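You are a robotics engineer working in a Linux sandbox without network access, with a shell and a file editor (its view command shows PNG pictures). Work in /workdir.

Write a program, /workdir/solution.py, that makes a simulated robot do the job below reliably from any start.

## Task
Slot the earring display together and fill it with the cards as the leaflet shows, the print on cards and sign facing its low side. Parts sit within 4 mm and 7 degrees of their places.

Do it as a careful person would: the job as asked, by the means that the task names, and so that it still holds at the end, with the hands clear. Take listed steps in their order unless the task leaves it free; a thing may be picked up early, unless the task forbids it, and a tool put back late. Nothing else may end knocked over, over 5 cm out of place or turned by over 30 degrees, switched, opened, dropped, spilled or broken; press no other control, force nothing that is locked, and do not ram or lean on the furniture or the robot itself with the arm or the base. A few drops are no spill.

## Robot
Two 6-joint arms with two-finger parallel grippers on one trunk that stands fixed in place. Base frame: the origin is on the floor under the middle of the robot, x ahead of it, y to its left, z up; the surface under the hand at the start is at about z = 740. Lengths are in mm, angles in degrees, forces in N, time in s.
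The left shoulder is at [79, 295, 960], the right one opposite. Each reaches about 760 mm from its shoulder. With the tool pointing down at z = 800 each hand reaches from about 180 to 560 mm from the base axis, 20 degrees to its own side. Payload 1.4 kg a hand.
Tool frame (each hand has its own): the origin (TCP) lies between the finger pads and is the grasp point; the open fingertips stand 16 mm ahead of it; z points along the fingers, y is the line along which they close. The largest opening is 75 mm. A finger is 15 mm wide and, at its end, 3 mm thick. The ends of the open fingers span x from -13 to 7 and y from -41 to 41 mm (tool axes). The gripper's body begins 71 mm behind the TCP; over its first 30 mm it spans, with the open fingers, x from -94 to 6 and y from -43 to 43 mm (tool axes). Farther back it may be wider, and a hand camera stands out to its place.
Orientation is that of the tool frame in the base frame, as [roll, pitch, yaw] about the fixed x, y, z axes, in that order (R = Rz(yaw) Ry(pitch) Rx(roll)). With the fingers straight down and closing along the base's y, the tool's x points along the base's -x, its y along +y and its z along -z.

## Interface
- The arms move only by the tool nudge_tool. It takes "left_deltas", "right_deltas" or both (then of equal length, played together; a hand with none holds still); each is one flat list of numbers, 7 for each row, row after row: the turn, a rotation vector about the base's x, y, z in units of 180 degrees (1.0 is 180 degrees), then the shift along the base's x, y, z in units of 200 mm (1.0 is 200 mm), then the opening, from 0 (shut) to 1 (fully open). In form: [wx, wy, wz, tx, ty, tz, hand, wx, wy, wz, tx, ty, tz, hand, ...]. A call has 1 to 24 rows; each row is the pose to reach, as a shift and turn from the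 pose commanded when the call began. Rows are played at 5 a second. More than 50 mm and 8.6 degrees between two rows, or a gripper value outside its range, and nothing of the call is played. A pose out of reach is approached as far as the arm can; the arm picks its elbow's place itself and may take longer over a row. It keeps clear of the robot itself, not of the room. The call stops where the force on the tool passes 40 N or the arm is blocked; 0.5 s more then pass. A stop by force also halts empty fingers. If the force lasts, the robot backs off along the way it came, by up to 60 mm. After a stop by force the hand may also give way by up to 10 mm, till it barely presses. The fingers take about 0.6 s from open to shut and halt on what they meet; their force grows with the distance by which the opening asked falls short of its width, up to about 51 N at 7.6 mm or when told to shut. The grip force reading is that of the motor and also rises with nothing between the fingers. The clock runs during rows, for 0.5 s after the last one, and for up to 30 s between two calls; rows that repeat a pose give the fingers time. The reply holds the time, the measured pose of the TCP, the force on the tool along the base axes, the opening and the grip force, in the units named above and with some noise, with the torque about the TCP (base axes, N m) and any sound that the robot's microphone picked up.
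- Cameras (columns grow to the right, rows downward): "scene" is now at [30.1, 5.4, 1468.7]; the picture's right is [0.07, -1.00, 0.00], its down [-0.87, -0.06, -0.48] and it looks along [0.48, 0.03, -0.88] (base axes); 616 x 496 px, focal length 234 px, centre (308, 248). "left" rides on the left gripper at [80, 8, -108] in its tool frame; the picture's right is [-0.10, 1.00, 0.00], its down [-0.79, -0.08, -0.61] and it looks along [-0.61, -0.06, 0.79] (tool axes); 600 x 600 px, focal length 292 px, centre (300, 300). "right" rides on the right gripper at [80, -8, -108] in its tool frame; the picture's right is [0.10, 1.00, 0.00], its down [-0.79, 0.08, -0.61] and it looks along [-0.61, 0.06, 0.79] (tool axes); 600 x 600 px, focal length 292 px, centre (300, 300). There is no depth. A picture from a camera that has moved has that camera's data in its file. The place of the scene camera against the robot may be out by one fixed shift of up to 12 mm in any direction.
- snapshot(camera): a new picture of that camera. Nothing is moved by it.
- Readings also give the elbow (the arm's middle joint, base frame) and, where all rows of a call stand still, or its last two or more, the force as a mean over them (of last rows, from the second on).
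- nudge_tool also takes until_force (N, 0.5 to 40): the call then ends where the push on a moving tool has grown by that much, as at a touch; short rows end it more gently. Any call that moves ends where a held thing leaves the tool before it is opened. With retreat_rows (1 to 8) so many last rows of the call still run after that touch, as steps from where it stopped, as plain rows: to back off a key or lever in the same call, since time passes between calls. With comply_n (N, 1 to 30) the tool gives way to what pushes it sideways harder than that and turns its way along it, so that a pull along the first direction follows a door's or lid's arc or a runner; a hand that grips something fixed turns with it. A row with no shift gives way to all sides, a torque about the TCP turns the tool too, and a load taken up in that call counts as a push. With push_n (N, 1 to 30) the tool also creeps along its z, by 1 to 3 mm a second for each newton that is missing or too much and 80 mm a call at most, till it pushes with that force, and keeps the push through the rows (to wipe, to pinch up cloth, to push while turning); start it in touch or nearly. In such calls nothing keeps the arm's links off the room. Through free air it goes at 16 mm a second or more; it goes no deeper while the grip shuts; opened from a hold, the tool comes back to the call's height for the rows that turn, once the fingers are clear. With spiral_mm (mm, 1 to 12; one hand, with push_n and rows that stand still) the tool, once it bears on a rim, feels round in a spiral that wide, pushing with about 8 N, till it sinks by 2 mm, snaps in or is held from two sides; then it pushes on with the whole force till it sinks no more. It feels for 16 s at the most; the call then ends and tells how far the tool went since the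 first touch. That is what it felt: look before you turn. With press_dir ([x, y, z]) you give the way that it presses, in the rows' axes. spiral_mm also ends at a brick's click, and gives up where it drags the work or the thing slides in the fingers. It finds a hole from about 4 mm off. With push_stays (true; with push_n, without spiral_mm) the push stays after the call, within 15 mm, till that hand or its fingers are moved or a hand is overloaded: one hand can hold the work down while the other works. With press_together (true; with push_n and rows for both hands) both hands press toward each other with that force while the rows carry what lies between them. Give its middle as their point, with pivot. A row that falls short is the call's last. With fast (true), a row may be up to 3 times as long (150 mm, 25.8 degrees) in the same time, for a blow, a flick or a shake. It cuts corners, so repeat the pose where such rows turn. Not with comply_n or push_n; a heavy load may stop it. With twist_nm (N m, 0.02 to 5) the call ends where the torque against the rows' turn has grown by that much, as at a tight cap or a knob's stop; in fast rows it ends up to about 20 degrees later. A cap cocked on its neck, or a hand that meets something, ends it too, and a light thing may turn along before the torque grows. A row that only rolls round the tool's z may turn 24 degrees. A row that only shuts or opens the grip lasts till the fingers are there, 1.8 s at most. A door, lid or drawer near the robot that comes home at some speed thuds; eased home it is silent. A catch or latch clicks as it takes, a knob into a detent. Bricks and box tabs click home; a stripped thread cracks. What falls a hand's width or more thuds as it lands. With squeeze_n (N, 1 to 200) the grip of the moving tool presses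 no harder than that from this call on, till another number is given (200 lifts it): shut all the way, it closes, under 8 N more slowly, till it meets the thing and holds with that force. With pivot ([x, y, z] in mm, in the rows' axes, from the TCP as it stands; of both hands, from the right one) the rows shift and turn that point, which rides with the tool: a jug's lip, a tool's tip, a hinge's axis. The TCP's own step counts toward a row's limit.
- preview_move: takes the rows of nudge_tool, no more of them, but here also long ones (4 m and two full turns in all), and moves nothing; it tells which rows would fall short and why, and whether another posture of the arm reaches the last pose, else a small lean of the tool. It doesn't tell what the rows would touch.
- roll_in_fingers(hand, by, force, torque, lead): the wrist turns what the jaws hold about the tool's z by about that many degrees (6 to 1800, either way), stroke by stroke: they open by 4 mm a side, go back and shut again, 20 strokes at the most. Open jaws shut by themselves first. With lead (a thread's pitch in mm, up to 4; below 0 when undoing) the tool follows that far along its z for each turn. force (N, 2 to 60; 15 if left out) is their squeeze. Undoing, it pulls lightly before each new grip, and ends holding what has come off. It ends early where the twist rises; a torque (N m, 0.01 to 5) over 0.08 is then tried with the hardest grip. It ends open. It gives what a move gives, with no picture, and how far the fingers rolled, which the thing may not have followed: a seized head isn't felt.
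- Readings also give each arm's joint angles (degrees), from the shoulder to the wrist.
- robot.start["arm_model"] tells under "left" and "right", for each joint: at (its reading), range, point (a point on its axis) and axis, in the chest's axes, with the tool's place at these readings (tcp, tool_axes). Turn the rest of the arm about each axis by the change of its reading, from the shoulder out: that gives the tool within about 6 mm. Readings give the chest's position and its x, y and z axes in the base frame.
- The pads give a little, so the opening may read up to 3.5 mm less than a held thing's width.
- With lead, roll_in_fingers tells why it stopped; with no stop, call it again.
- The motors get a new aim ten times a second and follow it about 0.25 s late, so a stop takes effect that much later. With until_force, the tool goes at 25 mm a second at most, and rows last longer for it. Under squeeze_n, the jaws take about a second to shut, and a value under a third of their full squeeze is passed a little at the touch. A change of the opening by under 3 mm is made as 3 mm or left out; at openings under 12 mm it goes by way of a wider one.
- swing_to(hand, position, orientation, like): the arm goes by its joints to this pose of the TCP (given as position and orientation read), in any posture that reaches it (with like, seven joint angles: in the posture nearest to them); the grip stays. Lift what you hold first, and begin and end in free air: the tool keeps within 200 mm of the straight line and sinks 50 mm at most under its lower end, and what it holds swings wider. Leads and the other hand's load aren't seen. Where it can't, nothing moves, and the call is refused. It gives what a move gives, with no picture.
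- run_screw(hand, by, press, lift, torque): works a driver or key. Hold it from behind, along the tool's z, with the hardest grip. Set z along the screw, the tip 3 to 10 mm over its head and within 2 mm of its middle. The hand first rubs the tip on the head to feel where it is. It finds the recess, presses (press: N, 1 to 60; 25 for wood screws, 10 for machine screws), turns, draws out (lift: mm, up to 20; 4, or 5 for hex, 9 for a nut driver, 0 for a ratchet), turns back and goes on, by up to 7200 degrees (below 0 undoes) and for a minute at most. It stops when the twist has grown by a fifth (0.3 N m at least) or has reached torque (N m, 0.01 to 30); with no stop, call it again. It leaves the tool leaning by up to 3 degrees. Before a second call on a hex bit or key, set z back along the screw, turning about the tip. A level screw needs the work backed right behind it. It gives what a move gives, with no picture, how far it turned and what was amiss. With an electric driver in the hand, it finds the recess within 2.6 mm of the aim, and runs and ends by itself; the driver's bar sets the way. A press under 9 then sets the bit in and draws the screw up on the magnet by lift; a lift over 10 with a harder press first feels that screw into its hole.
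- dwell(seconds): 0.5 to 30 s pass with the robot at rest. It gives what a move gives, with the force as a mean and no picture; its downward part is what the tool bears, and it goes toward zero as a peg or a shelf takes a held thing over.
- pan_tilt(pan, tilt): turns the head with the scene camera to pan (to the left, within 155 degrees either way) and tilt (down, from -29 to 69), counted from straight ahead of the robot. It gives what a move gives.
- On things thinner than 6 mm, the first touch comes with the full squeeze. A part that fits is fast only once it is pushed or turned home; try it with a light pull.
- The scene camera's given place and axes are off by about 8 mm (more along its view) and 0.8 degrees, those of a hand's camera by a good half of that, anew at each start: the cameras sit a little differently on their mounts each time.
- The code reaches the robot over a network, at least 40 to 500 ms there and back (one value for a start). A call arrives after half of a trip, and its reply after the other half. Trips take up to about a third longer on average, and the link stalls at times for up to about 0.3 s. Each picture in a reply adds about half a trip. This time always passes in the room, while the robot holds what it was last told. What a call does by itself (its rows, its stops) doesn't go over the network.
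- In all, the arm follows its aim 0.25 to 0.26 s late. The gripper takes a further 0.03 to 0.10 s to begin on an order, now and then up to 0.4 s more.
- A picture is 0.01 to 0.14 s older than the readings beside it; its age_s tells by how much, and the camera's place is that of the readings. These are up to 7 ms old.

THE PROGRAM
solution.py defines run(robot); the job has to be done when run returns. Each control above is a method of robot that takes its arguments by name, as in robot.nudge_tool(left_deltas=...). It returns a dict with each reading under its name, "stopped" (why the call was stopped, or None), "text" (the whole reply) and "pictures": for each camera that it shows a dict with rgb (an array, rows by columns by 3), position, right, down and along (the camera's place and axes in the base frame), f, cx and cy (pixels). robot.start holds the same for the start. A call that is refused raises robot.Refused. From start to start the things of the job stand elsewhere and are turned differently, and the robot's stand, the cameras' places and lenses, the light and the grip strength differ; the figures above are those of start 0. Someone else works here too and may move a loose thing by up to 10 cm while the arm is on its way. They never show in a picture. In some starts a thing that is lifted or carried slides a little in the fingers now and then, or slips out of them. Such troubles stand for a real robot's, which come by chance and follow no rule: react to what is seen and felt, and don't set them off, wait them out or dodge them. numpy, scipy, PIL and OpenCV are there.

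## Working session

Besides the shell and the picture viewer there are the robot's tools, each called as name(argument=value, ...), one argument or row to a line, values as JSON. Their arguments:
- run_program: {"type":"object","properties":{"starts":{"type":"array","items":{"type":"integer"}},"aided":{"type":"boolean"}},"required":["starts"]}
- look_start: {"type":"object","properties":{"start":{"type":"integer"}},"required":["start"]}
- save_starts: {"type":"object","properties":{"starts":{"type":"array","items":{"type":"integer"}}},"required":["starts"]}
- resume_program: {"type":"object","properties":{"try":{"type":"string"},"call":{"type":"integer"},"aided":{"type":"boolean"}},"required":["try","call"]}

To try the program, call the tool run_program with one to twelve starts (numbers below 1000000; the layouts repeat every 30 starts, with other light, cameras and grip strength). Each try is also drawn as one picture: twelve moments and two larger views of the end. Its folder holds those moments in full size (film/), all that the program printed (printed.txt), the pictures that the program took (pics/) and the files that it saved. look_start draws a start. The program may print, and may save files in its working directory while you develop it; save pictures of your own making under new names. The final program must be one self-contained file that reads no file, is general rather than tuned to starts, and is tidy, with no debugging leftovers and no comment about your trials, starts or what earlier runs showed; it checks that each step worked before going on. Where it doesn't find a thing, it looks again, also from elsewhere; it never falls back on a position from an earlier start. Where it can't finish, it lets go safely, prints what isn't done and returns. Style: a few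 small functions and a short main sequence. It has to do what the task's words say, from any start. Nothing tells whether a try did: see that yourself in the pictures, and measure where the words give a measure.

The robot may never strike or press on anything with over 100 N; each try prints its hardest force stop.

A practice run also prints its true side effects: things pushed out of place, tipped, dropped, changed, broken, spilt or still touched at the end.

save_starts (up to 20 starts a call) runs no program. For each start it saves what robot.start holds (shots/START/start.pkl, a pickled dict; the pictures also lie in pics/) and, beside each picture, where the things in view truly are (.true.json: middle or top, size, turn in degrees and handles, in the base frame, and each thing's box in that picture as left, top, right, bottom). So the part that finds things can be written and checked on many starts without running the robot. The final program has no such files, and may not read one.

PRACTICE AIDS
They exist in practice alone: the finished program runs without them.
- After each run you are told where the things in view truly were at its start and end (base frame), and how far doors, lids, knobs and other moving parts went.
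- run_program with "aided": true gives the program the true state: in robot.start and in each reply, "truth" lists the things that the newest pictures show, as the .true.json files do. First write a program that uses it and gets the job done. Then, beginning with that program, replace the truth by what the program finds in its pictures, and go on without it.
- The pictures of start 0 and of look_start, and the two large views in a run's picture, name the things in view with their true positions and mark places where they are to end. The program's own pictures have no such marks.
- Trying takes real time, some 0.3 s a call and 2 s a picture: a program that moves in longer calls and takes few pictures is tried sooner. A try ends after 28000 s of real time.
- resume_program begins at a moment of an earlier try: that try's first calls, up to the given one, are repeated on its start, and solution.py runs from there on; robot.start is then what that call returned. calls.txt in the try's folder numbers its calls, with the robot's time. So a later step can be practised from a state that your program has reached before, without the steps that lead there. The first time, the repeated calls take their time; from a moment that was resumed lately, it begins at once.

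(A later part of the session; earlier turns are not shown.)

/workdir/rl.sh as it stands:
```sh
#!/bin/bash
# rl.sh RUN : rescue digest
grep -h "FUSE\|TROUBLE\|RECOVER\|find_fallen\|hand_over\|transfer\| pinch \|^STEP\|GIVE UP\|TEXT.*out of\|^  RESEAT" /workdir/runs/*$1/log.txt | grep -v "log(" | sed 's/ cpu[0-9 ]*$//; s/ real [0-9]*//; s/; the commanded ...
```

run_program(
  starts=[62,63,65,66,69,70,72,74,76,80,81,83],
)

```text
start 62: the program ran to its end; ended at 2308 s after 1166 calls; force stops 1, the hardest at 40 N; side effects: none; picture: runs/039_start62/film.png
truly, at the start (base frame, mm): display base middle [553.0, 49.0, 751.0], turned -107.0 degrees; stepped side middle [584.0, -238.0, 834.0], turned -93.0 degrees; stepped side middle [581.0, -290.0, 834.0], turned -93.0 degrees; slotted rail middle [620.0, 407.0, 749.0], turned 82.0 degrees; slotted rail middle [352.0, 3.0, 749.0], turned -88.0 degrees; slotted rail middle [398.0, 160.0, 749.0], turned -90.0 degrees; green earring card middle [497.0, 326.0, 775.0], turned -90.0 degrees; green earring card middle [439.0, 391.0, 775.0], turned -90.0 degrees; green earring card middle [556.0, 260.0, 775.0], turned -90.0 degrees; yellow earring card middle [440.0, 259.0, 775.0], turned -90.0 degrees; yellow earring card middle [555.0, 392.0, 775.0], turned -90.0 degrees; yellow earring card middle [497.0, 392.0, 775.0], turned -90.0 degrees; red earring card middle [555.0, 326.0, 775.0], turned -90.0 degrees; red earring card middle [498.0, 260.0, 775.0], turned -90.0 degrees; red earring card middle [439.0, 325.0, 775.0], turned -90.0 degrees; blue sign middle [586.0, -186.0, 768.0], turned 177.0 degrees
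truly, at the end (base frame, mm): display base middle [402.0, -10.0, 751.0], turned -102.0 degrees; stepped side middle [424.0, 88.0, 836.0], turned -102.0 degrees; stepped side middle [382.0, -105.0, 836.0], turned -102.0 degrees; slotted rail middle [352.0, 2.0, 781.0], turned 77.0 degrees; slotted rail middle [438.0, -16.0, 841.0], turned -102.0 degrees; slotted rail middle [395.0, -7.0, 811.0], turned 78.0 degrees; green earring card middle [362.0, 64.0, 809.0], turned -103.0 degrees; green earring card middle [349.0, 3.0, 809.0], turned -103.0 degrees; green earring card middle [336.0, -58.0, 809.0], turned -103.0 degrees; yellow earring card middle [377.0, -66.0, 839.0], turned -102.0 degrees; yellow earring card middle [404.0, 54.0, 839.0], turned -102.0 degrees; yellow earring card middle [392.0, -6.0, 839.0], turned -102.0 degrees; red earring card middle [447.0, 46.0, 869.0], turned -102.0 degrees; red earring card middle [425.0, -76.0, 870.0], turned -102.0 degrees; red earring card middle [436.0, -15.0, 869.0], turned -102.0 degrees; blue sign middle [464.0, -21.0, 932.0], turned -102.0 degrees
done t 2307 real 3411 []

start 63: the program ran to its end; ended at 2737 s after 1407 calls; force stops 0; side effects: none; picture: runs/039_start63/film.png
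truly, at the start (base frame, mm): display base middle [488.0, 23.0, 751.0], turned 149.0 degrees; stepped side middle [354.0, -226.0, 834.0], turned -99.0 degrees; stepped side middle [346.0, -277.0, 834.0], turned -99.0 degrees; slotted rail middle [249.0, 292.0, 749.0], turned -84.0 degrees; slotted rail middle [250.0, 38.0, 749.0], turned -79.0 degrees; slotted rail middle [317.0, 236.0, 749.0], turned -89.0 degrees; green earring card middle [444.0, 298.0, 775.0], turned -78.0 degrees; green earring card middle [374.0, 351.0, 775.0], turned -78.0 degrees; green earring card middle [515.0, 246.0, 775.0], turned -78.0 degrees; yellow earring card middle [401.0, 222.0, 775.0], turned -78.0 degrees; yellow earring card middle [488.0, 375.0, 775.0], turned -78.0 degrees; yellow earring card middle [431.0, 363.0, 775.0], turned -78.0 degrees; red earring card middle [501.0, 310.0, 775.0], turned -78.0 degrees; red earring card middle [458.0, 234.0, 775.0], turned -78.0 degrees; red earring card middle [388.0, 287.0, 775.0], turned -78.0 degrees; blue sign middle [362.0, -175.0, 768.0], turned 171.0 degrees
truly, at the end (base frame, mm): display base middle [402.0, -24.0, 751.0], turned 82.0 degrees; stepped side middle [416.0, 74.0, 836.0], turned -98.0 degrees; stepped side middle [387.0, -122.0, 836.0], turned -98.0 degrees; slotted rail middle [394.0, -23.0, 811.0], turned 82.0 degrees; slotted rail middle [437.0, -29.0, 841.0], turned -98.0 degrees; slotted rail middle [350.0, -15.0, 781.0], turned 82.0 degrees; green earring card middle [348.0, -15.0, 809.0], turned -98.0 degrees; green earring card middle [339.0, -76.0, 809.0], turned -98.0 degrees; green earring card middle [355.0, 47.0, 809.0], turned -98.0 degrees; yellow earring card middle [381.0, -83.0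, 839.0], turned -98.0 degrees; yellow earring card middle [399.0, 39.0, 839.0], turned -98.0 degrees; yellow earring card middle [391.0, -22.0, 839.0], turned -98.0 degrees; red earring card middle [433.0, -28.0, 869.0], turned -98.0 degrees; red earring card middle [444.0, 32.0, 869.0], turned -98.0 degrees; red earring card middle [424.0, -89.0, 869.0], turned -98.0 degrees; blue sign middle [367.0, -177.0, 774.0], turned 171.0 degrees
FAILED in 7 Trouble('the sign has fallen out of sight')

start 65: the program ran to its end; ended at 2832 s after 1463 calls; force stops 0; side effects: none; picture: runs/039_start65/film.png
truly, at the start (base frame, mm): display base middle [461.0, -118.0, 751.0], turned 100.0 degrees; stepped side middle [390.0, -341.0, 834.0], turned -90.0 degrees; stepped side middle [390.0, -393.0, 834.0], turned -90.0 degrees; slotted rail middle [241.0, 178.0, 749.0], turned 86.0 degrees; slotted rail middle [301.0, -109.0, 749.0], turned -88.0 degrees; slotted rail middle [295.0, 272.0, 749.0], turned 94.0 degrees; green earring card middle [441.0, 136.0, 775.0], turned -88.0 degrees; green earring card middle [381.0, 200.0, 775.0], turned -88.0 degrees; green earring card middle [501.0, 72.0, 775.0], turned -88.0 degrees; yellow earring card middle [385.0, 68.0, 775.0], turned -88.0 degrees; yellow earring card middle [496.0, 204.0, 775.0], turned -88.0 degrees; yellow earring card middle [438.0, 202.0, 775.0], turned -88.0 degrees; red earring card middle [499.0, 138.0, 775.0], turned -88.0 degrees; red earring card middle [443.0, 70.0, 775.0], turned -88.0 degrees; red earring card middle [383.0, 134.0, 775.0], turned -88.0 degrees; blue sign middle [391.0, -289.0, 768.0], turned 180.0 degrees
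truly, at the end (base frame, mm): display base middle [335.0, -127.0, 751.0], turned 86.0 degrees; stepped side middle [341.0, -27.0, 836.0], turned -94.0 degrees; stepped side middle [328.0, -225.0, 836.0], turned -94.0 degrees; slotted rail middle [370.0, -128.0, 841.0], turned 86.0 degrees; slotted rail middle [327.0, -125.0, 811.0], turned -94.0 degrees; slotted rail middle [283.0, -123.0, 781.0], turned 86.0 degrees; green earring card middle [286.0, -61.0, 809.0], turned -94.0 degrees; green earring card middle [280.0, -122.0, 809.0], turned -94.0 degrees; green earring card middle [275.0, -184.0, 809.0], turned -94.0 degrees; yellow earring card middle [319.0, -187.0, 839.0], turned -94.0 degrees; yellow earring card middle [327.0, -63.0, 839.0], turned -94.0 degrees; yellow earring card middle [323.0, -125.0, 839.0], turned -94.0 degrees; red earring card middle [366.0, -128.0, 869.0], turned -94.0 degrees; red earring card middle [364.0, -190.0, 869.0], turned -94.0 degrees; red earring card middle [370.0, -66.0, 869.0], turned -94.0 degrees; blue sign middle [433.0, -257.0, 757.0], turned -149.0 degrees
FAILED in 7 Trouble('the sign has fallen out of reach')

start 66: the program ran to its end; ended at 297 s after 144 calls; force stops 0; side effects: none; picture: runs/039_start66/film.png
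truly, at the start (base frame, mm): display base middle [565.0, -168.0, 751.0], turned -115.0 degrees; stepped side middle [477.0, -439.0, 834.0], turned -83.0 degrees; stepped side middle [484.0, -491.0, 834.0], turned -83.0 degrees; slotted rail middle [333.0, 78.0, 749.0], turned 91.0 degrees; slotted rail middle [338.0, -200.0, 749.0], turned -84.0 degrees; slotted rail middle [393.0, -21.0, 749.0], turned -89.0 degrees; green earring card middle [528.0, 145.0, 775.0], turned -101.0 degrees; green earring card middle [484.0, 221.0, 775.0], turned -101.0 degrees; green earring card middle [571.0, 69.0, 775.0], turned -101.0 degrees; yellow earring card middle [458.0, 92.0, 775.0], turned -101.0 degrees; yellow earring card middle [597.0, 198.0, 775.0], turned -101.0 degrees; yellow earring card middle [541.0, 210.0, 775.0], turned -101.0 degrees; red earring card middle [584.0, 134.0, 775.0], turned -101.0 degrees; red earring card middle [515.0, 80.0, 775.0], turned -101.0 degrees; red earring card middle [471.0, 157.0, 775.0], turned -101.0 degrees; blue sign middle [471.0, -388.0, 768.0], turned -173.0 degrees
truly, at the end (base frame, mm): display base middle [565.0, -168.0, 751.0], turned -115.0 degrees; stepped side middle [477.0, -439.0, 834.0], turned -83.0 degrees; stepped side middle [484.0, -491.0, 834.0], turned -83.0 degrees; slotted rail middle [328.0, 195.0, 749.0], turned 92.0 degrees; slotted rail middle [496.0, 309.0, 749.0], turned -1.0 degrees; slotted rail middle [393.0, -21.0, 749.0], turned -89.0 degrees; green earring card middle [528.0, 145.0, 775.0], turned -101.0 degrees; green earring card middle [484.0, 221.0, 775.0], turned -101.0 degrees; green earring card middle [571.0, 69.0, 775.0], turned -101.0 degrees; yellow earring card middle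 [458.0, 92.0, 775.0], turned -101.0 degrees; yellow earring card middle [597.0, 198.0, 775.0], turned -101.0 degrees; yellow earring card middle [541.0, 210.0, 775.0], turned -101.0 degrees; red earring card middle [584.0, 134.0, 775.0], turned -101.0 degrees; red earring card middle [515.0, 80.0, 775.0], turned -101.0 degrees; red earring card middle [471.0, 157.0, 775.0], turned -101.0 degrees; blue sign middle [471.0, -388.0, 768.0], turned -173.0 degrees
FAILED in 1 Trouble('there is no room to put a rail aside')

start 69: the program ran to its end; ended at 2765 s after 1483 calls; force stops 0; side effects: none; picture: runs/039_start69/film.png
truly, at the start (base frame, mm): display base middle [484.0, -21.0, 751.0], turned 9.0 degrees; stepped side middle [447.0, -218.0, 834.0], turned -94.0 degrees; stepped side middle [443.0, -269.0, 834.0], turned -94.0 degrees; slotted rail middle [244.0, 274.0, 749.0], turned -96.0 degrees; slotted rail middle [282.0, -131.0, 749.0], turned 99.0 degrees; slotted rail middle [323.0, 190.0, 749.0], turned -91.0 degrees; green earring card middle [431.0, 267.0, 775.0], turned -86.0 degrees; green earring card middle [369.0, 328.0, 775.0], turned -86.0 degrees; green earring card middle [494.0, 205.0, 775.0], turned -86.0 degrees; yellow earring card middle [378.0, 197.0, 775.0], turned -86.0 degrees; yellow earring card middle [484.0, 337.0, 775.0], turned -86.0 degrees; yellow earring card middle [426.0, 332.0, 775.0], turned -86.0 degrees; red earring card middle [489.0, 271.0, 775.0], turned -86.0 degrees; red earring card middle [436.0, 201.0, 775.0], turned -86.0 degrees; red earring card middle [373.0, 262.0, 775.0], turned -86.0 degrees; blue sign middle [451.0, -166.0, 768.0], turned 176.0 degrees
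truly, at the end (base frame, mm): display base middle [400.0, 12.0, 751.0], turned 82.0 degrees; stepped side middle [413.0, 110.0, 836.0], turned -98.0 degrees; stepped side middle [387.0, -87.0, 836.0], turned -98.0 degrees; slotted rail middle [392.0, 12.0, 811.0], turned 83.0 degrees; slotted rail middle [349.0, 18.0, 781.0], turned -98.0 degrees; slotted rail middle [436.0, 6.0, 841.0], turned 82.0 degrees; green earring card middle [354.0, 80.0, 809.0], turned -98.0 degrees; green earring card middle [346.0, 19.0, 809.0], turned -98.0 degrees; green earring card middle [340.0, -43.0, 809.0], turned -98.0 degrees; yellow earring card middle [380.0, -48.0, 839.0], turned -97.0 degrees; yellow earring card middle [397.0, 75.0, 839.0], turned -97.0 degrees; yellow earring card middle [390.0, 13.0, 839.0], turned -98.0 degrees; red earring card middle [440.0, 69.0, 869.0], turned -98.0 degrees; red earring card middle [425.0, -55.0, 869.0], turned -98.0 degrees; red earring card middle [433.0, 7.0, 869.0], turned -97.0 degrees; blue sign middle [462.0, 3.0, 932.0], turned -98.0 degrees
done t 2764 real 4133 []

start 70: the program ran to its end; ended at 3252 s after 1687 calls; force stops 0; side effects: none; picture: runs/039_start70/film.png
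truly, at the start (base frame, mm): display base middle [473.0, -74.0, 751.0], turned 163.0 degrees; stepped side middle [409.0, -331.0, 834.0], turned -95.0 degrees; stepped side middle [404.0, -383.0, 834.0], turned -95.0 degrees; slotted rail middle [246.0, 110.0, 749.0], turned -97.0 degrees; slotted rail middle [237.0, -176.0, 749.0], turned -94.0 degrees; slotted rail middle [302.0, 99.0, 749.0], turned -94.0 degrees; green earring card middle [452.0, 186.0, 775.0], turned -99.0 degrees; green earring card middle [405.0, 260.0, 775.0], turned -99.0 degrees; green earring card middle [499.0, 112.0, 775.0], turned -99.0 degrees; yellow earring card middle [384.0, 130.0, 775.0], turned -99.0 degrees; yellow earring card middle [520.0, 242.0, 775.0], turned -99.0 degrees; yellow earring card middle [462.0, 251.0, 775.0], turned -99.0 degrees; red earring card middle [509.0, 177.0, 775.0], turned -99.0 degrees; red earring card middle [442.0, 121.0, 775.0], turned -99.0 degrees; red earring card middle [395.0, 195.0, 775.0], turned -99.0 degrees; blue sign middle [413.0, -279.0, 768.0], turned 175.0 degrees
truly, at the end (base frame, mm): display base middle [418.0, -96.0, 751.0], turned 87.0 degrees; stepped side middle [424.0, 1.0, 836.0], turned -93.0 degrees; stepped side middle [413.0, -197.0, 836.0], turned -93.0 degrees; slotted rail middle [366.0, -94.0, 781.0], turned -93.0 degrees; slotted rail middle [410.0, -97.0, 811.0], turned -93.0 degrees; slotted rail middle [454.0, -100.0, 841.0], turned -93.0 degrees; green earring card middle [394.0, 163.0, 780.0], turned -81.0 degrees; green earring card middle [324.0, 226.0, 780.0], turned -84.0 degrees; green earring card middle [431.0, 160.0, 759.0], turned -178.0 degrees; yellow earring card middle [362.0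, 123.0, 759.0], turned 140.0 degrees; yellow earring card middle [440.0, 237.0, 775.0], turned -82.0 degrees; yellow earring card middle [382.0, 231.0, 779.0], turned -83.0 degrees; red earring card middle [450.0, -100.0, 869.0], turned -93.0 degrees; red earring card middle [296.0, -157.0, 743.0], turned -104.0 degrees; red earring card middle [332.0, 172.0, 781.0], turned -87.0 degrees; blue sign middle [413.0, -279.0, 768.0], turned 175.0 degrees
FAILED in 4 Trouble('the red card could not be taken')

start 72: the program ran to its end; ended at 1800 s after 1131 calls; force stops 0; side effects: none; picture: runs/039_start72/film.png
truly, at the start (base frame, mm): display base middle [594.0, 80.0, 751.0], turned 169.0 degrees; stepped side middle [603.0, -145.0, 834.0], turned -84.0 degrees; stepped side middle [609.0, -196.0, 834.0], turned -84.0 degrees; slotted rail middle [336.0, 295.0, 749.0], turned -93.0 degrees; slotted rail middle [406.0, -186.0, 749.0], turned 88.0 degrees; slotted rail middle [390.0, 141.0, 749.0], turned -85.0 degrees; green earring card middle [511.0, 319.0, 775.0], turned -97.0 degrees; green earring card middle [461.0, 392.0, 775.0], turned -97.0 degrees; green earring card middle [560.0, 247.0, 775.0], turned -97.0 degrees; yellow earring card middle [445.0, 261.0, 775.0], turned -97.0 degrees; yellow earring card middle [577.0, 378.0, 775.0], turned -97.0 degrees; yellow earring card middle [519.0, 385.0, 775.0], turned -97.0 degrees; red earring card middle [568.0, 312.0, 775.0], turned -97.0 degrees; red earring card middle [503.0, 254.0, 775.0], turned -97.0 degrees; red earring card middle [453.0, 327.0, 775.0], turned -97.0 degrees; blue sign middle [597.0, -93.0, 768.0], turned -174.0 degrees
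truly, at the end (base frame, mm): display base middle [400.0, -11.0, 751.0], turned -107.0 degrees; stepped side middle [428.0, 83.0, 836.0], turned -107.0 degrees; stepped side middle [371.0, -106.0, 836.0], turned -107.0 degrees; slotted rail middle [392.0, -9.0, 811.0], turned -107.0 degrees; slotted rail middle [434.0, -22.0, 841.0], turned 73.0 degrees; slotted rail middle [350.0, 3.0, 781.0], turned -107.0 degrees; green earring card middle [350.0, 4.0, 809.0], turned -107.0 degrees; green earring card middle [365.0, 64.0, 809.0], turned -107.0 degrees; green earring card middle [328.0, -55.0, 809.0], turned -107.0 degrees; yellow earring card middle [372.0, -67.0, 839.0], turned -107.0 degrees; yellow earring card middle [388.0, -8.0, 839.0], turned -107.0 degrees; yellow earring card middle [406.0, 51.0, 839.0], turned -107.0 degrees; red earring card middle [448.0, 39.0, 869.0], turned -107.0 degrees; red earring card middle [413.0, -80.0, 869.0], turned -107.0 degrees; red earring card middle [434.0, -22.0, 869.0], turned -107.0 degrees; blue sign middle [459.0, -29.0, 932.0], turned -107.0 degrees
done t 1800 real 2817 []

start 74: the program ran to its end; ended at 3207 s after 1797 calls; force stops 0; side effects: none; picture: runs/039_start74/film.png
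truly, at the start (base frame, mm): display base middle [384.0, -53.0, 751.0], turned -89.0 degrees; stepped side middle [410.0, -308.0, 834.0], turned -112.0 degrees; stepped side middle [391.0, -357.0, 834.0], turned -112.0 degrees; slotted rail middle [275.0, 214.0, 749.0], turned 110.0 degrees; slotted rail middle [219.0, -28.0, 749.0], turned -94.0 degrees; slotted rail middle [578.0, -15.0, 749.0], turned 111.0 degrees; green earring card middle [426.0, 200.0, 775.0], turned -90.0 degrees; green earring card middle [368.0, 266.0, 775.0], turned -90.0 degrees; green earring card middle [484.0, 134.0, 775.0], turned -90.0 degrees; yellow earring card middle [368.0, 134.0, 775.0], turned -90.0 degrees; yellow earring card middle [484.0, 266.0, 775.0], turned -90.0 degrees; yellow earring card middle [426.0, 266.0, 775.0], turned -90.0 degrees; red earring card middle [484.0, 200.0, 775.0], turned -90.0 degrees; red earring card middle [426.0, 134.0, 775.0], turned -90.0 degrees; red earring card middle [368.0, 200.0, 775.0], turned -90.0 degrees; blue sign middle [429.0, -260.0, 768.0], turned 158.0 degrees
truly, at the end (base frame, mm): display base middle [385.0, -50.0, 751.0], turned -96.0 degrees; stepped side middle [395.0, 48.0, 836.0], turned -96.0 degrees; stepped side middle [375.0, -149.0, 836.0], turned -96.0 degrees; slotted rail middle [377.0, -49.0, 812.0], turned 84.0 degrees; slotted rail middle [421.0, -54.0, 841.0], turned -96.0 degrees; slotted rail middle [334.0, -44.0, 781.0], turned -96.0 degrees; green earring card middle [427.0, 198.0, 775.0], turned -91.0 degrees; green earring card middle [371.0, 265.0, 775.0], turned -91.0 degrees; green earring card middle [484.0, 130.0, 775.0], turned -91.0 degrees; yellow earring card middle [289.0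, -65.0, 758.0], turned -106.0 degrees; yellow earring card middle [368.0, -111.0, 839.0], turned -96.0 degrees; yellow earring card middle [373.0, -49.0, 839.0], turned -96.0 degrees; red earring card middle [577.0, 183.0, 743.0], turned -142.0 degrees; red earring card middle [423.0, 9.0, 869.0], turned -96.0 degrees; red earring card middle [417.0, -53.0, 869.0], turned -96.0 degrees; blue sign middle [429.0, -260.0, 768.0], turned 158.0 degrees
FAILED in 5 Trouble('the yellow card could not be taken')

start 76: the program ran to its end; ended at 1218 s after 474 calls; force stops 0; side effects: none; picture: runs/039_start76/film.png
truly, at the start (base frame, mm): display base middle [510.0, -66.0, 751.0], turned -83.0 degrees; stepped side middle [554.0, -295.0, 834.0], turned -89.0 degrees; stepped side middle [555.0, -347.0, 834.0], turned -89.0 degrees; slotted rail middle [301.0, 204.0, 749.0], turned -85.0 degrees; slotted rail middle [274.0, -43.0, 749.0], turned -83.0 degrees; slotted rail middle [348.0, 72.0, 749.0], turned -89.0 degrees; green earring card middle [542.0, 209.0, 775.0], turned -114.0 degrees; green earring card middle [516.0, 293.0, 775.0], turned -114.0 degrees; green earring card middle [568.0, 125.0, 775.0], turned -114.0 degrees; yellow earring card middle [462.0, 173.0, 775.0], turned -114.0 degrees; yellow earring card middle [622.0, 245.0, 775.0], turned -114.0 degrees; yellow earring card middle [569.0, 269.0, 775.0], turned -114.0 degrees; red earring card middle [595.0, 185.0, 775.0], turned -114.0 degrees; red earring card middle [515.0, 149.0, 775.0], turned -114.0 degrees; red earring card middle [489.0, 233.0, 775.0], turned -114.0 degrees; blue sign middle [553.0, -243.0, 768.0], turned -179.0 degrees
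truly, at the end (base frame, mm): display base middle [380.0, -61.0, 751.0], turned -86.0 degrees; stepped side middle [552.0, -295.0, 840.0], turned -89.0 degrees; stepped side middle [555.0, -347.0, 834.0], turned -89.0 degrees; slotted rail middle [301.0, 204.0, 749.0], turned -85.0 degrees; slotted rail middle [386.0, 338.0, 749.0], turned 104.0 degrees; slotted rail middle [342.0, 230.0, 749.0], turned -85.0 degrees; green earring card middle [542.0, 209.0, 775.0], turned -114.0 degrees; green earring card middle [516.0, 293.0, 775.0], turned -114.0 degrees; green earring card middle [568.0, 125.0, 775.0], turned -114.0 degrees; yellow earring card middle [462.0, 173.0, 775.0], turned -114.0 degrees; yellow earring card middle [622.0, 245.0, 775.0], turned -114.0 degrees; yellow earring card middle [569.0, 269.0, 775.0], turned -114.0 degrees; red earring card middle [595.0, 185.0, 775.0], turned -114.0 degrees; red earring card middle [515.0, 149.0, 775.0], turned -114.0 degrees; red earring card middle [489.0, 233.0, 775.0], turned -114.0 degrees; blue sign middle [553.0, -243.0, 768.0], turned -179.0 degrees
FAILED in 2 Trouble('the side has fallen out of sight')

start 80: the program ran to its end; ended at 1232 s after 498 calls; force stops 0; side effects: none; picture: runs/039_start80/film.png
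truly, at the start (base frame, mm): display base middle [511.0, -50.0, 751.0], turned -86.0 degrees; stepped side middle [439.0, -311.0, 834.0], turned -96.0 degrees; stepped side middle [434.0, -363.0, 834.0], turned -96.0 degrees; slotted rail middle [287.0, 202.0, 749.0], turned 86.0 degrees; slotted rail middle [285.0, -42.0, 749.0], turned -83.0 degrees; slotted rail middle [348.0, -27.0, 749.0], turned -90.0 degrees; green earring card middle [505.0, 222.0, 775.0], turned -121.0 degrees; green earring card middle [489.0, 309.0, 775.0], turned -121.0 degrees; green earring card middle [521.0, 136.0, 775.0], turned -121.0 degrees; yellow earring card middle [422.0, 195.0, 775.0], turned -121.0 degrees; yellow earring card middle [589.0, 249.0, 775.0], turned -121.0 degrees; yellow earring card middle [539.0, 279.0, 775.0], turned -121.0 degrees; red earring card middle [555.0, 193.0, 775.0], turned -121.0 degrees; red earring card middle [472.0, 166.0, 775.0], turned -121.0 degrees; red earring card middle [455.0, 252.0, 775.0], turned -121.0 degrees; blue sign middle [444.0, -260.0, 768.0], turned 174.0 degrees
truly, at the end (base frame, mm): display base middle [374.0, -90.0, 751.0], turned -88.0 degrees; stepped side middle [370.0, 9.0, 836.0], turned -88.0 degrees; stepped side middle [514.0, -382.0, 840.0], turned -94.0 degrees; slotted rail middle [287.0, 202.0, 749.0], turned 86.0 degrees; slotted rail middle [390.0, 402.0, 749.0], turned 6.0 degrees; slotted rail middle [336.0, 212.0, 749.0], turned 87.0 degrees; green earring card middle [505.0, 222.0, 775.0], turned -121.0 degrees; green earring card middle [489.0, 309.0, 775.0], turned -121.0 degrees; green earring card middle [521.0, 136.0, 775.0], turned -121.0 degrees; yellow earring card middle [422.0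, 195.0, 775.0], turned -121.0 degrees; yellow earring card middle [589.0, 249.0, 775.0], turned -121.0 degrees; yellow earring card middle [539.0, 279.0, 775.0], turned -121.0 degrees; red earring card middle [555.0, 193.0, 775.0], turned -121.0 degrees; red earring card middle [472.0, 166.0, 775.0], turned -121.0 degrees; red earring card middle [455.0, 252.0, 775.0], turned -121.0 degrees; blue sign middle [519.0, -271.0, 768.0], turned 176.0 degrees
FAILED in 2 Trouble('the side has fallen out of sight')

start 81: the program ran to its end; ended at 1560 s after 866 calls; force stops 0; side effects: none; picture: runs/039_start81/film.png
truly, at the start (base frame, mm): display base middle [455.0, -122.0, 751.0], turned -8.0 degrees; stepped side middle [486.0, -381.0, 834.0], turned -84.0 degrees; stepped side middle [491.0, -433.0, 834.0], turned -84.0 degrees; slotted rail middle [223.0, 114.0, 749.0], turned 102.0 degrees; slotted rail middle [233.0, -169.0, 749.0], turned -94.0 degrees; slotted rail middle [287.0, 21.0, 749.0], turned -87.0 degrees; green earring card middle [408.0, 179.0, 775.0], turned -90.0 degrees; green earring card middle [350.0, 246.0, 775.0], turned -90.0 degrees; green earring card middle [465.0, 113.0, 775.0], turned -90.0 degrees; yellow earring card middle [349.0, 114.0, 775.0], turned -90.0 degrees; yellow earring card middle [466.0, 245.0, 775.0], turned -90.0 degrees; yellow earring card middle [408.0, 245.0, 775.0], turned -90.0 degrees; red earring card middle [466.0, 179.0, 775.0], turned -90.0 degrees; red earring card middle [407.0, 113.0, 775.0], turned -90.0 degrees; red earring card middle [350.0, 180.0, 775.0], turned -90.0 degrees; blue sign middle [481.0, -329.0, 768.0], turned -174.0 degrees
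truly, at the end (base frame, mm): display base middle [390.0, -150.0, 751.0], turned -76.0 degrees; stepped side middle [365.0, -52.0, 836.0], turned -76.0 degrees; stepped side middle [414.0, -247.0, 836.0], turned -76.0 degrees; slotted rail middle [339.0, -163.0, 784.0], turned 104.0 degrees; slotted rail middle [424.0, -141.0, 841.0], turned 104.0 degrees; slotted rail middle [383.0, -151.0, 815.0], turned -75.0 degrees; green earring card middle [405.0, 182.0, 775.0], turned -92.0 degrees; green earring card middle [349.0, 250.0, 775.0], turned -92.0 degrees; green earring card middle [461.0, 115.0, 775.0], turned -92.0 degrees; yellow earring card middle [345.0, 119.0, 775.0], turned -92.0 degrees; yellow earring card middle [465.0, 247.0, 775.0], turned -92.0 degrees; yellow earring card middle [407.0, 248.0, 775.0], turned -92.0 degrees; red earring card middle [404.0, -82.0, 869.0], turned -76.0 degrees; red earring card middle [227.0, -344.0, 743.0], turned -31.0 degrees; red earring card middle [347.0, 184.0, 775.0], turned -92.0 degrees; blue sign middle [481.0, -329.0, 768.0], turned -174.0 degrees
FAILED in 4 Trouble('the rail does not sit right and is out of reach')

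start 83: the program ran to its end; ended at 2984 s after 1370 calls; force stops 0; side effects: none; picture: runs/039_start83/film.png
truly, at the start (base frame, mm): display base middle [403.0, -82.0, 751.0], turned -177.0 degrees; stepped side middle [433.0, -387.0, 834.0], turned -91.0 degrees; stepped side middle [432.0, -439.0, 834.0], turned -91.0 degrees; slotted rail middle [198.0, 161.0, 749.0], turned -91.0 degrees; slotted rail middle [185.0, -142.0, 749.0], turned 80.0 degrees; slotted rail middle [246.0, 221.0, 749.0], turned 91.0 degrees; green earring card middle [383.0, 196.0, 775.0], turned -94.0 degrees; green earring card middle [330.0, 266.0, 775.0], turned -94.0 degrees; green earring card middle [436.0, 126.0, 775.0], turned -94.0 degrees; yellow earring card middle [320.0, 135.0, 775.0], turned -94.0 degrees; yellow earring card middle [446.0, 258.0, 775.0], turned -94.0 degrees; yellow earring card middle [388.0, 262.0, 775.0], turned -94.0 degrees; red earring card middle [441.0, 192.0, 775.0], turned -94.0 degrees; red earring card middle [378.0, 130.0, 775.0], turned -94.0 degrees; red earring card middle [325.0, 201.0, 775.0], turned -94.0 degrees; blue sign middle [434.0, -335.0, 768.0], turned 179.0 degrees
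truly, at the end (base frame, mm): display base middle [404.0, -72.0, 751.0], turned -99.0 degrees; stepped side middle [420.0, 27.0, 836.0], turned -99.0 degrees; stepped side middle [390.0, -169.0, 836.0], turned -99.0 degrees; slotted rail middle [353.0, -64.0, 781.0], turned -99.0 degrees; slotted rail middle [397.0, -70.0, 811.0], turned 81.0 degrees; slotted rail middle [440.0, -77.0, 841.0], turned 81.0 degrees; green earring card middle [360.0, -2.0, 809.0], turned -99.0 degrees; green earring card middle [340.0, -124.0, 809.0], turned -99.0 degrees; green earring card middle [349.0, -63.0, 809.0], turned -99.0 degrees; yellow earring card middle [387.0, -132.0, 839.0], turned -99.0 degrees; yellow earring card middle [404.0, -8.0, 839.0], turned -99.0 degrees; yellow earring card middle [393.0, -69.0, 839.0], turned -99.0 degrees; red earring card middle [449.0, -15.0, 869.0], turned -99.0 degrees; red earring card middle [428.0, -138.0, 869.0], turned -99.0 degrees; red earring card middle [436.0, -76.0, 869.0], turned -99.0 degrees; blue sign middle [466.0, -81.0, 932.0], turned -99.0 degrees
done t 2983 real 4339 []
```

```bash
cd /workdir && cp -r src src_039 && for s in 63 65 66 76 80; do echo "=== $s"; ./rl.sh 039_start$s 170 | tail -22; done
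```

```text
=== 63
R768  789 t1334 find_fallen yellow card mid[402.2 219.4 774.6] x[2.1 -9.8 0.1] y[9.7 2.1 -1.0] z[0.9 0.3 10.0] orientedTrue
 807 t1372 transfer left goodFalse [23.0 0.0 9.0] tilt-90 flip1 q[-28.0, 26.0, 88.0, 60.0, -42.0, -61.0]
 827 t1406 pinch yellow card right True w0.7/1.5 F[0.1 0.4 0.8]
 831 t1419 hand_over yellow card now right
 838 t1435 transfer right goodTrue [0.0 0.0 59.0] tilt30 flip0 q[44.0, -27.0, 136.0, 9.0, 12.0, -57.0]
 857 t1468 pinch yellow card left True w0.7/1.5 F[-0.6 0.7 0.6]
 861 t1482 hand_over yellow card now left
[5] [6] [8]   FUSE sign 33
  TROUBLE the right : INJECTED (right hand): left the tool
R1086   TROUBLE no way to look at the sign
  TROUBLE the sign has fallen out of sight
R1124   TROUBLE the sign has fallen out of sight
R1165   TROUBLE the sign has fallen out of sight
R1203   TROUBLE the sign has fallen out of sight
R1243   TROUBLE the sign has fallen out of sight
R1283   TROUBLE no way to look at the sign
  TROUBLE the sign has fallen out of sight
R1321   TROUBLE the sign has fallen out of sight
R1359   TROUBLE the sign has fallen out of sight
    self.find_fallen(part)
  File "solution.py", line 1773, in find_fallen
GIVE UP
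=== 65
 926 t1849 transfer right goodTrue [0.0 0.0 59.0] tilt20 flip0 q[11.0, 3.0, 94.0, 62.0, 33.0, 74.0]
 944 t1879 pinch red card left True w0.6/1.5 F[-1.5 1.2 0.4]
 948 t1891 hand_over red card now left
[4] [5] [6] [8]   FUSE sign 203
  TROUBLE the right : INJECTED (right hand): left the tool
R1323  1339 t2565 find_fallen sign mid[429.3 -256.8 756.6] x[-8.5 -5.1 1.1] y[0.0 2.0 9.8] z[-5.2 8.3 -1.7] orientedFalse
  TROUBLE the sign has fallen out of reach
R1339  1356 t2602 find_fallen sign mid[429.3 -257.0 756.8] x[-8.5 -5.1 1.1] y[0.0 2.1 9.8] z[-5.2 8.3 -1.7] orientedFalse
  TROUBLE the sign has fallen out of reach
R1356  1372 t2636 find_fallen sign mid[429.1 -256.8 756.7] x[8.5 5.1 -1.1] y[0.0 2.0 9.8] z[5.2 -8.4 1.7] orientedFalse
  TROUBLE the sign has fallen out of reach
R1372  1390 t2677 find_fallen sign mid[428.9 -256.6 757.1] x[8.5 5.1 -1.1] y[0.0 2.1 9.8] z[5.2 -8.3 1.8] orientedFalse
  TROUBLE the sign has fallen out of reach
R1390  1407 t2711 find_fallen sign mid[428.9 -255.9 756.4] x[-8.5 -5.1 1.1] y[0.0 2.0 9.8] z[-5.2 8.3 -1.7] orientedFalse
  TROUBLE the sign has fallen out of reach
R1407  1422 t2744 find_fallen sign mid[429.1 -256.2 757.0] x[8.5 5.2 -1.1] y[0.0 2.1 9.8] z[5.3 -8.3 1.7] orientedFalse
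  TROUBLE the sign has fallen out of reach
R1422  1440 t2783 find_fallen sign mid[429.7 -255.3 756.7] x[-8.5 -5.2 1.1] y[0.0 2.0 9.8] z[-5.3 8.3 -1.7] orientedFalse
  TROUBLE the sign has fallen out of reach
R1440  1456 t2816 find_fallen sign mid[429.1 -256.2 757.1] x[-8.5 -5.1 1.1] y[0.0 2.0 9.8] z[-5.3 8.3 -1.7] orientedFalse
  TROUBLE the sign has fallen out of reach
GIVE UP
=== 66
[0] [1]   TROUBLE there is no room to put a rail aside
R87 [1]   TROUBLE there is no room to put a rail aside
R96 [1]   TROUBLE there is no room to put a rail aside
R102 [1]   TROUBLE there is no room to put a rail aside
R108 [1]   TROUBLE there is no room to put a rail aside
R114 [1]   TROUBLE there is no room to put a rail aside
R120 [1]   TROUBLE there is no room to put a rail aside
R126 [1]   TROUBLE there is no room to put a rail aside
R132 [1]   TROUBLE there is no room to put a rail aside
GIVE UP
=== 76
[0] [1]   FUSE rail 225
  TROUBLE the left : INJECTED (left hand): left the tool
R77  102 t243 find_fallen rail mid[343.7 235.3 749.1] x[0.9 -10.0 0.1] y[10.0 0.9 0.1] z[-0.1 0.1 10.0] orientedTrue
[1] [2]   FUSE side 70
  TROUBLE the right : INJECTED (right hand): left the tool
R149   TROUBLE the side has fallen out of sight
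R189   TROUBLE the side has fallen out of sight
R229   TROUBLE the side has fallen out of sight
R268   TROUBLE the side has fallen out of sight
R307   TROUBLE the side has fallen out of sight
R348   TROUBLE the side has fallen out of sight
R388   TROUBLE the side has fallen out of sight
R427   TROUBLE the side has fallen out of sight
    self.find_fallen(part)
  File "solution.py", line 1773, in find_fallen
GIVE UP
=== 80
[0] [1] [2]   FUSE side 20
  TROUBLE the right : INJECTED (right hand): left the tool
R177   TROUBLE the side has fallen out of sight
R219   TROUBLE the side has fallen out of sight
R257   TROUBLE no way to look at the side
  TROUBLE no way to look at the side
  TROUBLE the right arm fell short
  TROUBLE the side has fallen out of sight
R294   TROUBLE the right arm fell short
  TROUBLE no way to look at the side
  TROUBLE the side has fallen out of sight
R329   TROUBLE the side has fallen out of sight
R367   TROUBLE the side has fallen out of sight
R408   TROUBLE the side has fallen out of sight
R449   TROUBLE no way to look at the side
  TROUBLE the side has fallen out of sight
    self.find_fallen(part)
  File "solution.py", line 1773, in find_fallen
GIVE UP
```

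```bash
cd /workdir && sed -n '/^class Clue/,$p' src/p3_vision.py; cat ff.py
```

```text
class Clue:
    """Where a picture shows a part's colour in front of known things of other colours, and how far it sees there."""

    def __init__(self, view, colour, solids, alike, ground):
        self.lens, self.camera = view, view.camera.pose
        rival = np.max([likeness(view.rgb, other) for other in ("table", "wood", "walnut") if other != colour], 0)
        signed = np.tanh(4 * (likeness(view.rgb, colour) - np.maximum(rival, 0.35)))
        if colour in CARD_COLOURS:
            signed = np.maximum(signed, 1.3 * likeness(view.rgb, "white") - 1)
        eye, rays = self.camera[:3, 3], self.rays(*np.mgrid[2:signed.shape[0]:4, 2:signed.shape[1]:4])
        solids = np.concatenate([solids, [block((-999, 2000), (-2000, 2000), (0, TABLE_Z))]])
        self.depth = 1500 * np.array([depths(eye, eye + 1500 * row, solids) for row in rays])
        ends = eye + rays * self.depth[..., None]
        known = np.where(ends[..., 2] < TABLE_Z + 3, ground[cell_of(ends)], ends[..., 2] < TABLE_Z + 130) & (self.depth < 1400)
        signed = np.minimum(signed, cv2.resize(known.astype(np.float32), signed.shape[::-1]))
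        self.signed = np.pad((signed * cv2.erode(uncovered(view, alike), np.ones((3, 3))))[1:-1, 1:-1], 1)

    def rays(self, rows, columns):
        flat = (np.stack([columns, rows], -1) - self.lens.centre) / self.lens.f
        return np.concatenate([flat, np.ones_like(flat[..., :1])], -1) @ self.camera[:3, :3].T

    def spots(self, random, count):
        """Random points over the table that the picture shows in the colour."""
        rows, columns = np.nonzero(self.signed > 0.5)
        chosen = random.integers(max(len(rows), 1), size=count * (len(rows) > 0))
        rows, columns = rows[chosen], columns[chosen]
        rays = self.rays(rows, columns)
        nearer = random.exponential(25, len(rows)) * random.integers(2, size=len(rows))
        return self.camera[:3, 3] + rays * (self.depth[rows // 4, columns // 4] - nearer)[:, None]

    def merit(self, places, points, areas, near):
        """For each place of a skin, the area near a point that it would account for, less that which it would belie."""
        seen = inv(self.camera) @ places
        points = points @ seen[:, :3, :3].transpose(0, 2, 1) + seen[:, None, :3, 3]
        depth = np.maximum(points[..., 2], 30)
        size = np.maximum(-(areas @ seen[:, :3, :3].transpose(0, 2, 1) * points).sum(2), 0) / depth ** 3
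        columns, rows = np.clip(self.lens.project(points).round(), 0, np.array(self.signed.shape[::-1]) - 1).astype(int).T
        shown = depth < self.depth[rows // 4, columns // 4].T + 10
        return (self.signed[rows, columns].T * shown * size).sum(1) * max(moved(inv(self.camera), near)[2], 100) ** 2


def likeliest(clues, shape, guesses, allowed, random):
    """The place of a shape that goes best with the clues, among those whose middles are allowed; or None."""
    points, areas = skin(shape.solids)
    middle = points.mean(0)
    spots = np.concatenate([clue.spots(random, 20000) for clue in clues])
    spots = random.permutation(spots[allowed(spots)])[:4000]
    if len(spots) < 10:
        return None

    def poses(turns, shifts):
        M = np.tile(np.eye(4), (len(shifts), 1, 1))
        M[:, :3, :3], M[:, :3, 3] = turns.as_matrix(), shifts
        return M

    def merit(places):
        middles = (places @ np.r_[middle, 1])[:, :3]
        sunk = np.maximum(TABLE_Z - 2 - (places[:, 2, :3] @ points.T).min(1) - places[:, 2, 3], 0)
        return (sum(clue.merit(places, points, areas, near) for clue in clues) - 30 * sunk) * allowed(middles)
    near = np.median(spots, 0)
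    turns = random.uniform(-180, 180, (len(spots), 3))
    turns[::2, :2] = random.choice((-90, 0, 90), len(turns[::2]))[:, None] * (1, 0)
    turns = Rotation.from_euler("xyz", turns, degrees=True)
    places = np.concatenate([guesses, poses(turns, spots - turns.apply(random.choice(points, len(spots))))])
    places = places[np.argsort(-merit(places))]
    for count, size in zip(np.geomspace(60, 4, 30).astype(int), np.geomspace(shape.size.max() / 4, 1, 30)):
        steps = random.normal(0, size, (count * 20, 6)) * random.integers(2, size=(count * 20, 6))
        steps[::20] = 0
        radii = norm(np.cross(points[:, None] - middle, np.eye(3)), axis=2).max(0)
        turns = Rotation.from_rotvec(steps[:, 3:] / radii)
        tried = places[:count].repeat(20, 0) @ poses(turns, steps[:, :3] + middle - turns.apply(middle))
        merits = merit(tried).reshape(count, 20)
        places = tried.reshape(count, 20, 4, 4)[np.arange(count), merits.argmax(1)][np.argsort(-merits.max(1))]
    return places[0] if merits.max() > 0 else None
# ff.py RUN partexpr n n n : offline finder
from lk import *
import time
run,pe=sys.argv[1:3];C=[];ims=[]
free=loads(open(glob.glob(f'runs/*{run}/ck01.z')[0],'rb').read())[0].free;ground=(grown(free, -9) > 0) & (CELLS[..., 0] > 150);around=grown(free,30)>0
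for n in sys.argv[3:]:
    d,v,who=load(run,n);devcore._look(d,v);part=eval('d.'+pe)
    if not C: near=middle(part)
    alike=np.concatenate([NOTHING]+[t.solids for t in d.things if t.colour==part.colour and t is not part])
    C.append(Clue(v,part.colour,d.screens(v.camera,part),alike,ground))
    P=likeliest(C,part.shape,[pose()],lambda p:(norm((p-near)[:,:2],axis=1)<280)&(p[:,2]<955)&around[cell_of(p)],np.random.default_rng(0))
    if P is not None:
        part.put(d.floor,inv(d.floor.pose)@P,ROUGHLY);d.things.append(part);print(n,who,lie(part),fit(v,part,d.screens(v.camera)),lie(part))
    ims+=[overlay(d,v,.6),cv2.resize(np.repeat((C[-1].signed*127+128).astype(np.uint8)[...,None],3,2),None,fx=.6,fy=.6)]
cv2.imwrite('v/a.png',mont(ims,4))
```

```bash
cd /workdir && grep -n "INJECTED" -A28 runs/039_start76/log.txt | tail -32 | cut -c1-170; cat lk.py | head -40; sed -n '/^def match/,/^def contrast/p' src/p3_vision.py
```

```text
81- 115 t275 pull left [-8.8 -4.6 2.8 1.2 -1.3 -0.5] F[4.1 -3.6 2.9]
--
104:   STOPPED 149 INJECTED (right hand): left the tool [563.0 -292.8 894.6]
105:  TROUBLE the right arm was stopped: INJECTED (right hand): left the tool
106-  RECOVER 149 None
107- 156 t341 go right n1 q[-55, -8, 98, 72, 0, 0]
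108- 158 t342 look scene base80 stand75 holder73 rail81 rail79 rail82 side60 sign0
109- 160 t343 look scene base81 stand74 holder72 rail81 rail80 rail83 side60 sign0
110- 162 t351 go right n1 q[15, -6, 120, 67, 14, -50]
111- 164 t352 look right base74 stand85 rail85 rail81 rail79 sign65
112- 165 t358 go right n1 q[-4, 29, 90, 5, 14, -2]
113- 167 t359 look right side58 sign71
114- 169 t371 go left n1 q[-49, 49, 58, 3, 12, -9]
115- 171 t372 look left side57
116- 173 t381 go right n2 q[-13, 44, 64, 34, 79, -71]
117- 175 t382 look right holder86 rail80 rail82 rail66
118- 176 t390 go right n1 q[-12, 17, 100, 3, 48, -12]
119- 178 t391 look right holder47 side60
120- 179 t398 go left n2 q[-49, 43, 62, 19, -45, 16]
121- 181 t399 look left 
122- 183 t412 go right n2 q[-15, 27, 78, 70, -7, 105]
123- 185 t413 look right stand88 side66
124- 187 t426 go right n3 q[-4, 43, 62, 36, 43, -54]
125- 189 t428 look right holder84 rail84
126- 189 t428 orient mid[684.0 -220.8 895.8] x[-1.5 -3.0 9.4] y[-7.8 6.2 0.7] z[-6.0 -7.3 -3.3] orientedTrue
127-  TROUBLE the side has fallen out of sight
128-  RECOVER 189 None
129- 195 t446 go left n1 q[55, -8, 98, 72, 0, 0]
130- 197 t453 go right n1 q[-55, -8, 98, 72, 0, 0]
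131- 199 t454 look scene base80 stand74 holder73 rail80 rail81 rail83 side59 sign0
132- 201 t456 look scene base80 stand75 holder73 rail81 rail81 rail83 side59 sign0
133- 203 t464 go right n1 q[16, 9, 117, -2, -4, -15]
# lk.py RUN n n n [-c crop thing] : replay looks and overlay
from devcore import *
import devcore,glob
from mont import mont
devcore.SAVE=False
def load(run,n):
    run=glob.glob(f'runs/{int(run):03d}_*')[0] if run.isdigit() else glob.glob('runs/*'+run)[0]
    d,who,p=loads(open(f'{run}/look{int(n):04d}.z','rb').read());p['rgb']=cv2.imdecode(p['rgb'],1)
    return d,View(p,d.head if who=='scene' else getattr(d,who).camera),who
def overlay(d,view,sc=1.5,crop=None,dots=True):
    im=np.ascontiguousarray(np.clip(view.rgb,0,255).astype(np.uint8)[:,:,::-1]);o0=np.zeros(2)
    if crop is not None:
        c=view.project(moved(inv(view.camera.pose),crop[0]));h=crop[1];o0=np.clip(c-h,0,np.array(im.shape[1::-1])-2*h).astype(int);im=im[o0[1]:o0[1]+2*h,o0[0]:o0[0]+2*h]
    im=cv2.resize(im,None,fx=sc,fy=sc,interpolation=cv2.INTER_CUBIC)
    for t in d.things*dots:
        o=Outline(view,t.shape,t.belief.between(view.camera,t)[0],moved(inv(t.pose),d.screens(view.camera)))
        for u in (o.pixels+.5-o0)*sc:
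            if 0<=u[1]<im.shape[0] and 0<=u[0]<im.shape[1]: im[int(u[1]),int(u[0])]=(255,0,255) if t.colour in('white','green') else (255,255,0)
    return im
if __name__=='__main__':
    A=[a for a in sys.argv[2:] if a[0]!='-'];F={a[1]:a[2:] for a in sys.argv[2:] if a[0]=='-'};ims=[]
    for n in A:
        d,v,who=load(sys.argv[1],n)
        if 'b' not in F: r=devcore._look(d,v);print(n,who,' '.join(f'{short(t)}{q*100:.0f}' for t,q in r.items() if q is not None))
        crop=None;sc=float(F.get('s',1))
        if 'c' in F:
            t=next((a.held for a in d.arms if a.held),d.base) if 't' not in F else eval('d.'+F['t']);crop=(moved(t.pose,np.array(eval(F.get('p','0,0,10')))),int(F['c']));sc=300*sc/crop[1]
        ims.append(overlay(d,v,sc,crop,'n' not in F))
    cv2.imwrite('v/a.png',mont(ims,int(F.get('w',2))))
def match(view, thing, solids, loose=0.0):
    """The best place for a thing's outline near where it is believed to be, or None if it is not in view."""
    root = np.linalg.cholesky(thing.belief.spread(view.camera, thing) + np.diag(np.square(loose) + np.full(6, 1e-6)))

    def refine(seen, total, limit):
        outline = Outline(view, thing.shape, seen, solids)
        if len(outline.pixels) >= 6:
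            reach = np.clip(np.ceil(3 * norm(outline.rates @ root, axis=1).max() + 1), 3, limit)
            for z, found, target in align(outline, *outline.search(view, thing.colour, reach), root, -total, reach):
                if limit > 3:
                    yield from refine(seen @ pose(*(root @ z)), total + z, 20 if reach > 40 else 6 if reach > 6 else 3)
                else:
                    weight, information = outline.information(found)
                    yield Match(found @ outline.share, (total + z) @ (total + z), seen, information, outline.rates.T @ (weight * target))
    matches = refine(thing.belief.between(view.camera, thing)[0], np.zeros(6), 100)
    return max(matches, key=lambda m: 120 * m.quality - m.surprise, default=None)


def fit(view, thing, solids, least=0.3, loose=None):
    """Correct the belief by a thing's outline, and give the share of it that was found.

    Where that is poor, or where a hand holds the thing, it may have shifted by about loose.
    """
    solids = moved(inv(thing.pose), solids)
    best = match(view, thing, solids)
    if best is None:
        return None
    if loose is not None and (best.quality < 0.6 or best.surprise > 25 or isinstance(thing.parent, Linkage)):
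        wider = match(view, thing, solids, loose)
        if wider and wider.quality > 0.45 and 120 * (wider.quality - best.quality) - wider.surprise + best.surprise > 16:
            thing.doubt(loose)
            best = wider
    if best.quality < least or best.surprise > 50:
        return 0.0
    thing.belief.observe(view.camera, thing, best.seen, best.information, best.pull)
    return best.quality


def contrast(view, lines, solids):
```

```bash
cd /workdir && python3 ff.py 039_start76 'astray()[0]' 160 164 167 171
```

```text
160 scene mid[254.3 -261.1 956.0] x[6.2 7.3 -2.9] y[-0.1 3.7 9.3] z[7.8 -5.8 2.4] 0.0 mid[254.3 -261.1 956.0] x[6.2 7.3 -2.9] y[-0.1 3.7 9.3] z[7.8 -5.8 2.4]
164 right mid[621.4 -236.0 902.0] x[1.8 9.6 -2.0] y[-7.1 2.6 6.5] z[6.8 0.2 7.4] None mid[621.4 -236.0 902.0] x[1.8 9.6 -2.0] y[-7.1 2.6 6.5] z[6.8 0.2 7.4]
167 right mid[589.2 -223.1 940.3] x[-2.9 -9.3 2.1] y[5.2 -3.4 -7.8] z[8.0 -1.2 5.9] 0.0 mid[589.2 -223.1 940.3] x[-2.9 -9.3 2.1] y[5.2 -3.4 -7.8] z[8.0 -1.2 5.9]
171 left mid[371.4 -400.6 740.8] x[-7.1 -7.0 0.0] y[0.5 -0.5 10.0] z[-7.0 7.1 0.8] None mid[371.4 -400.6 740.8] x[-7.1 -7.0 0.0] y[0.5 -0.5 10.0] z[-7.0 7.1 0.8]
```

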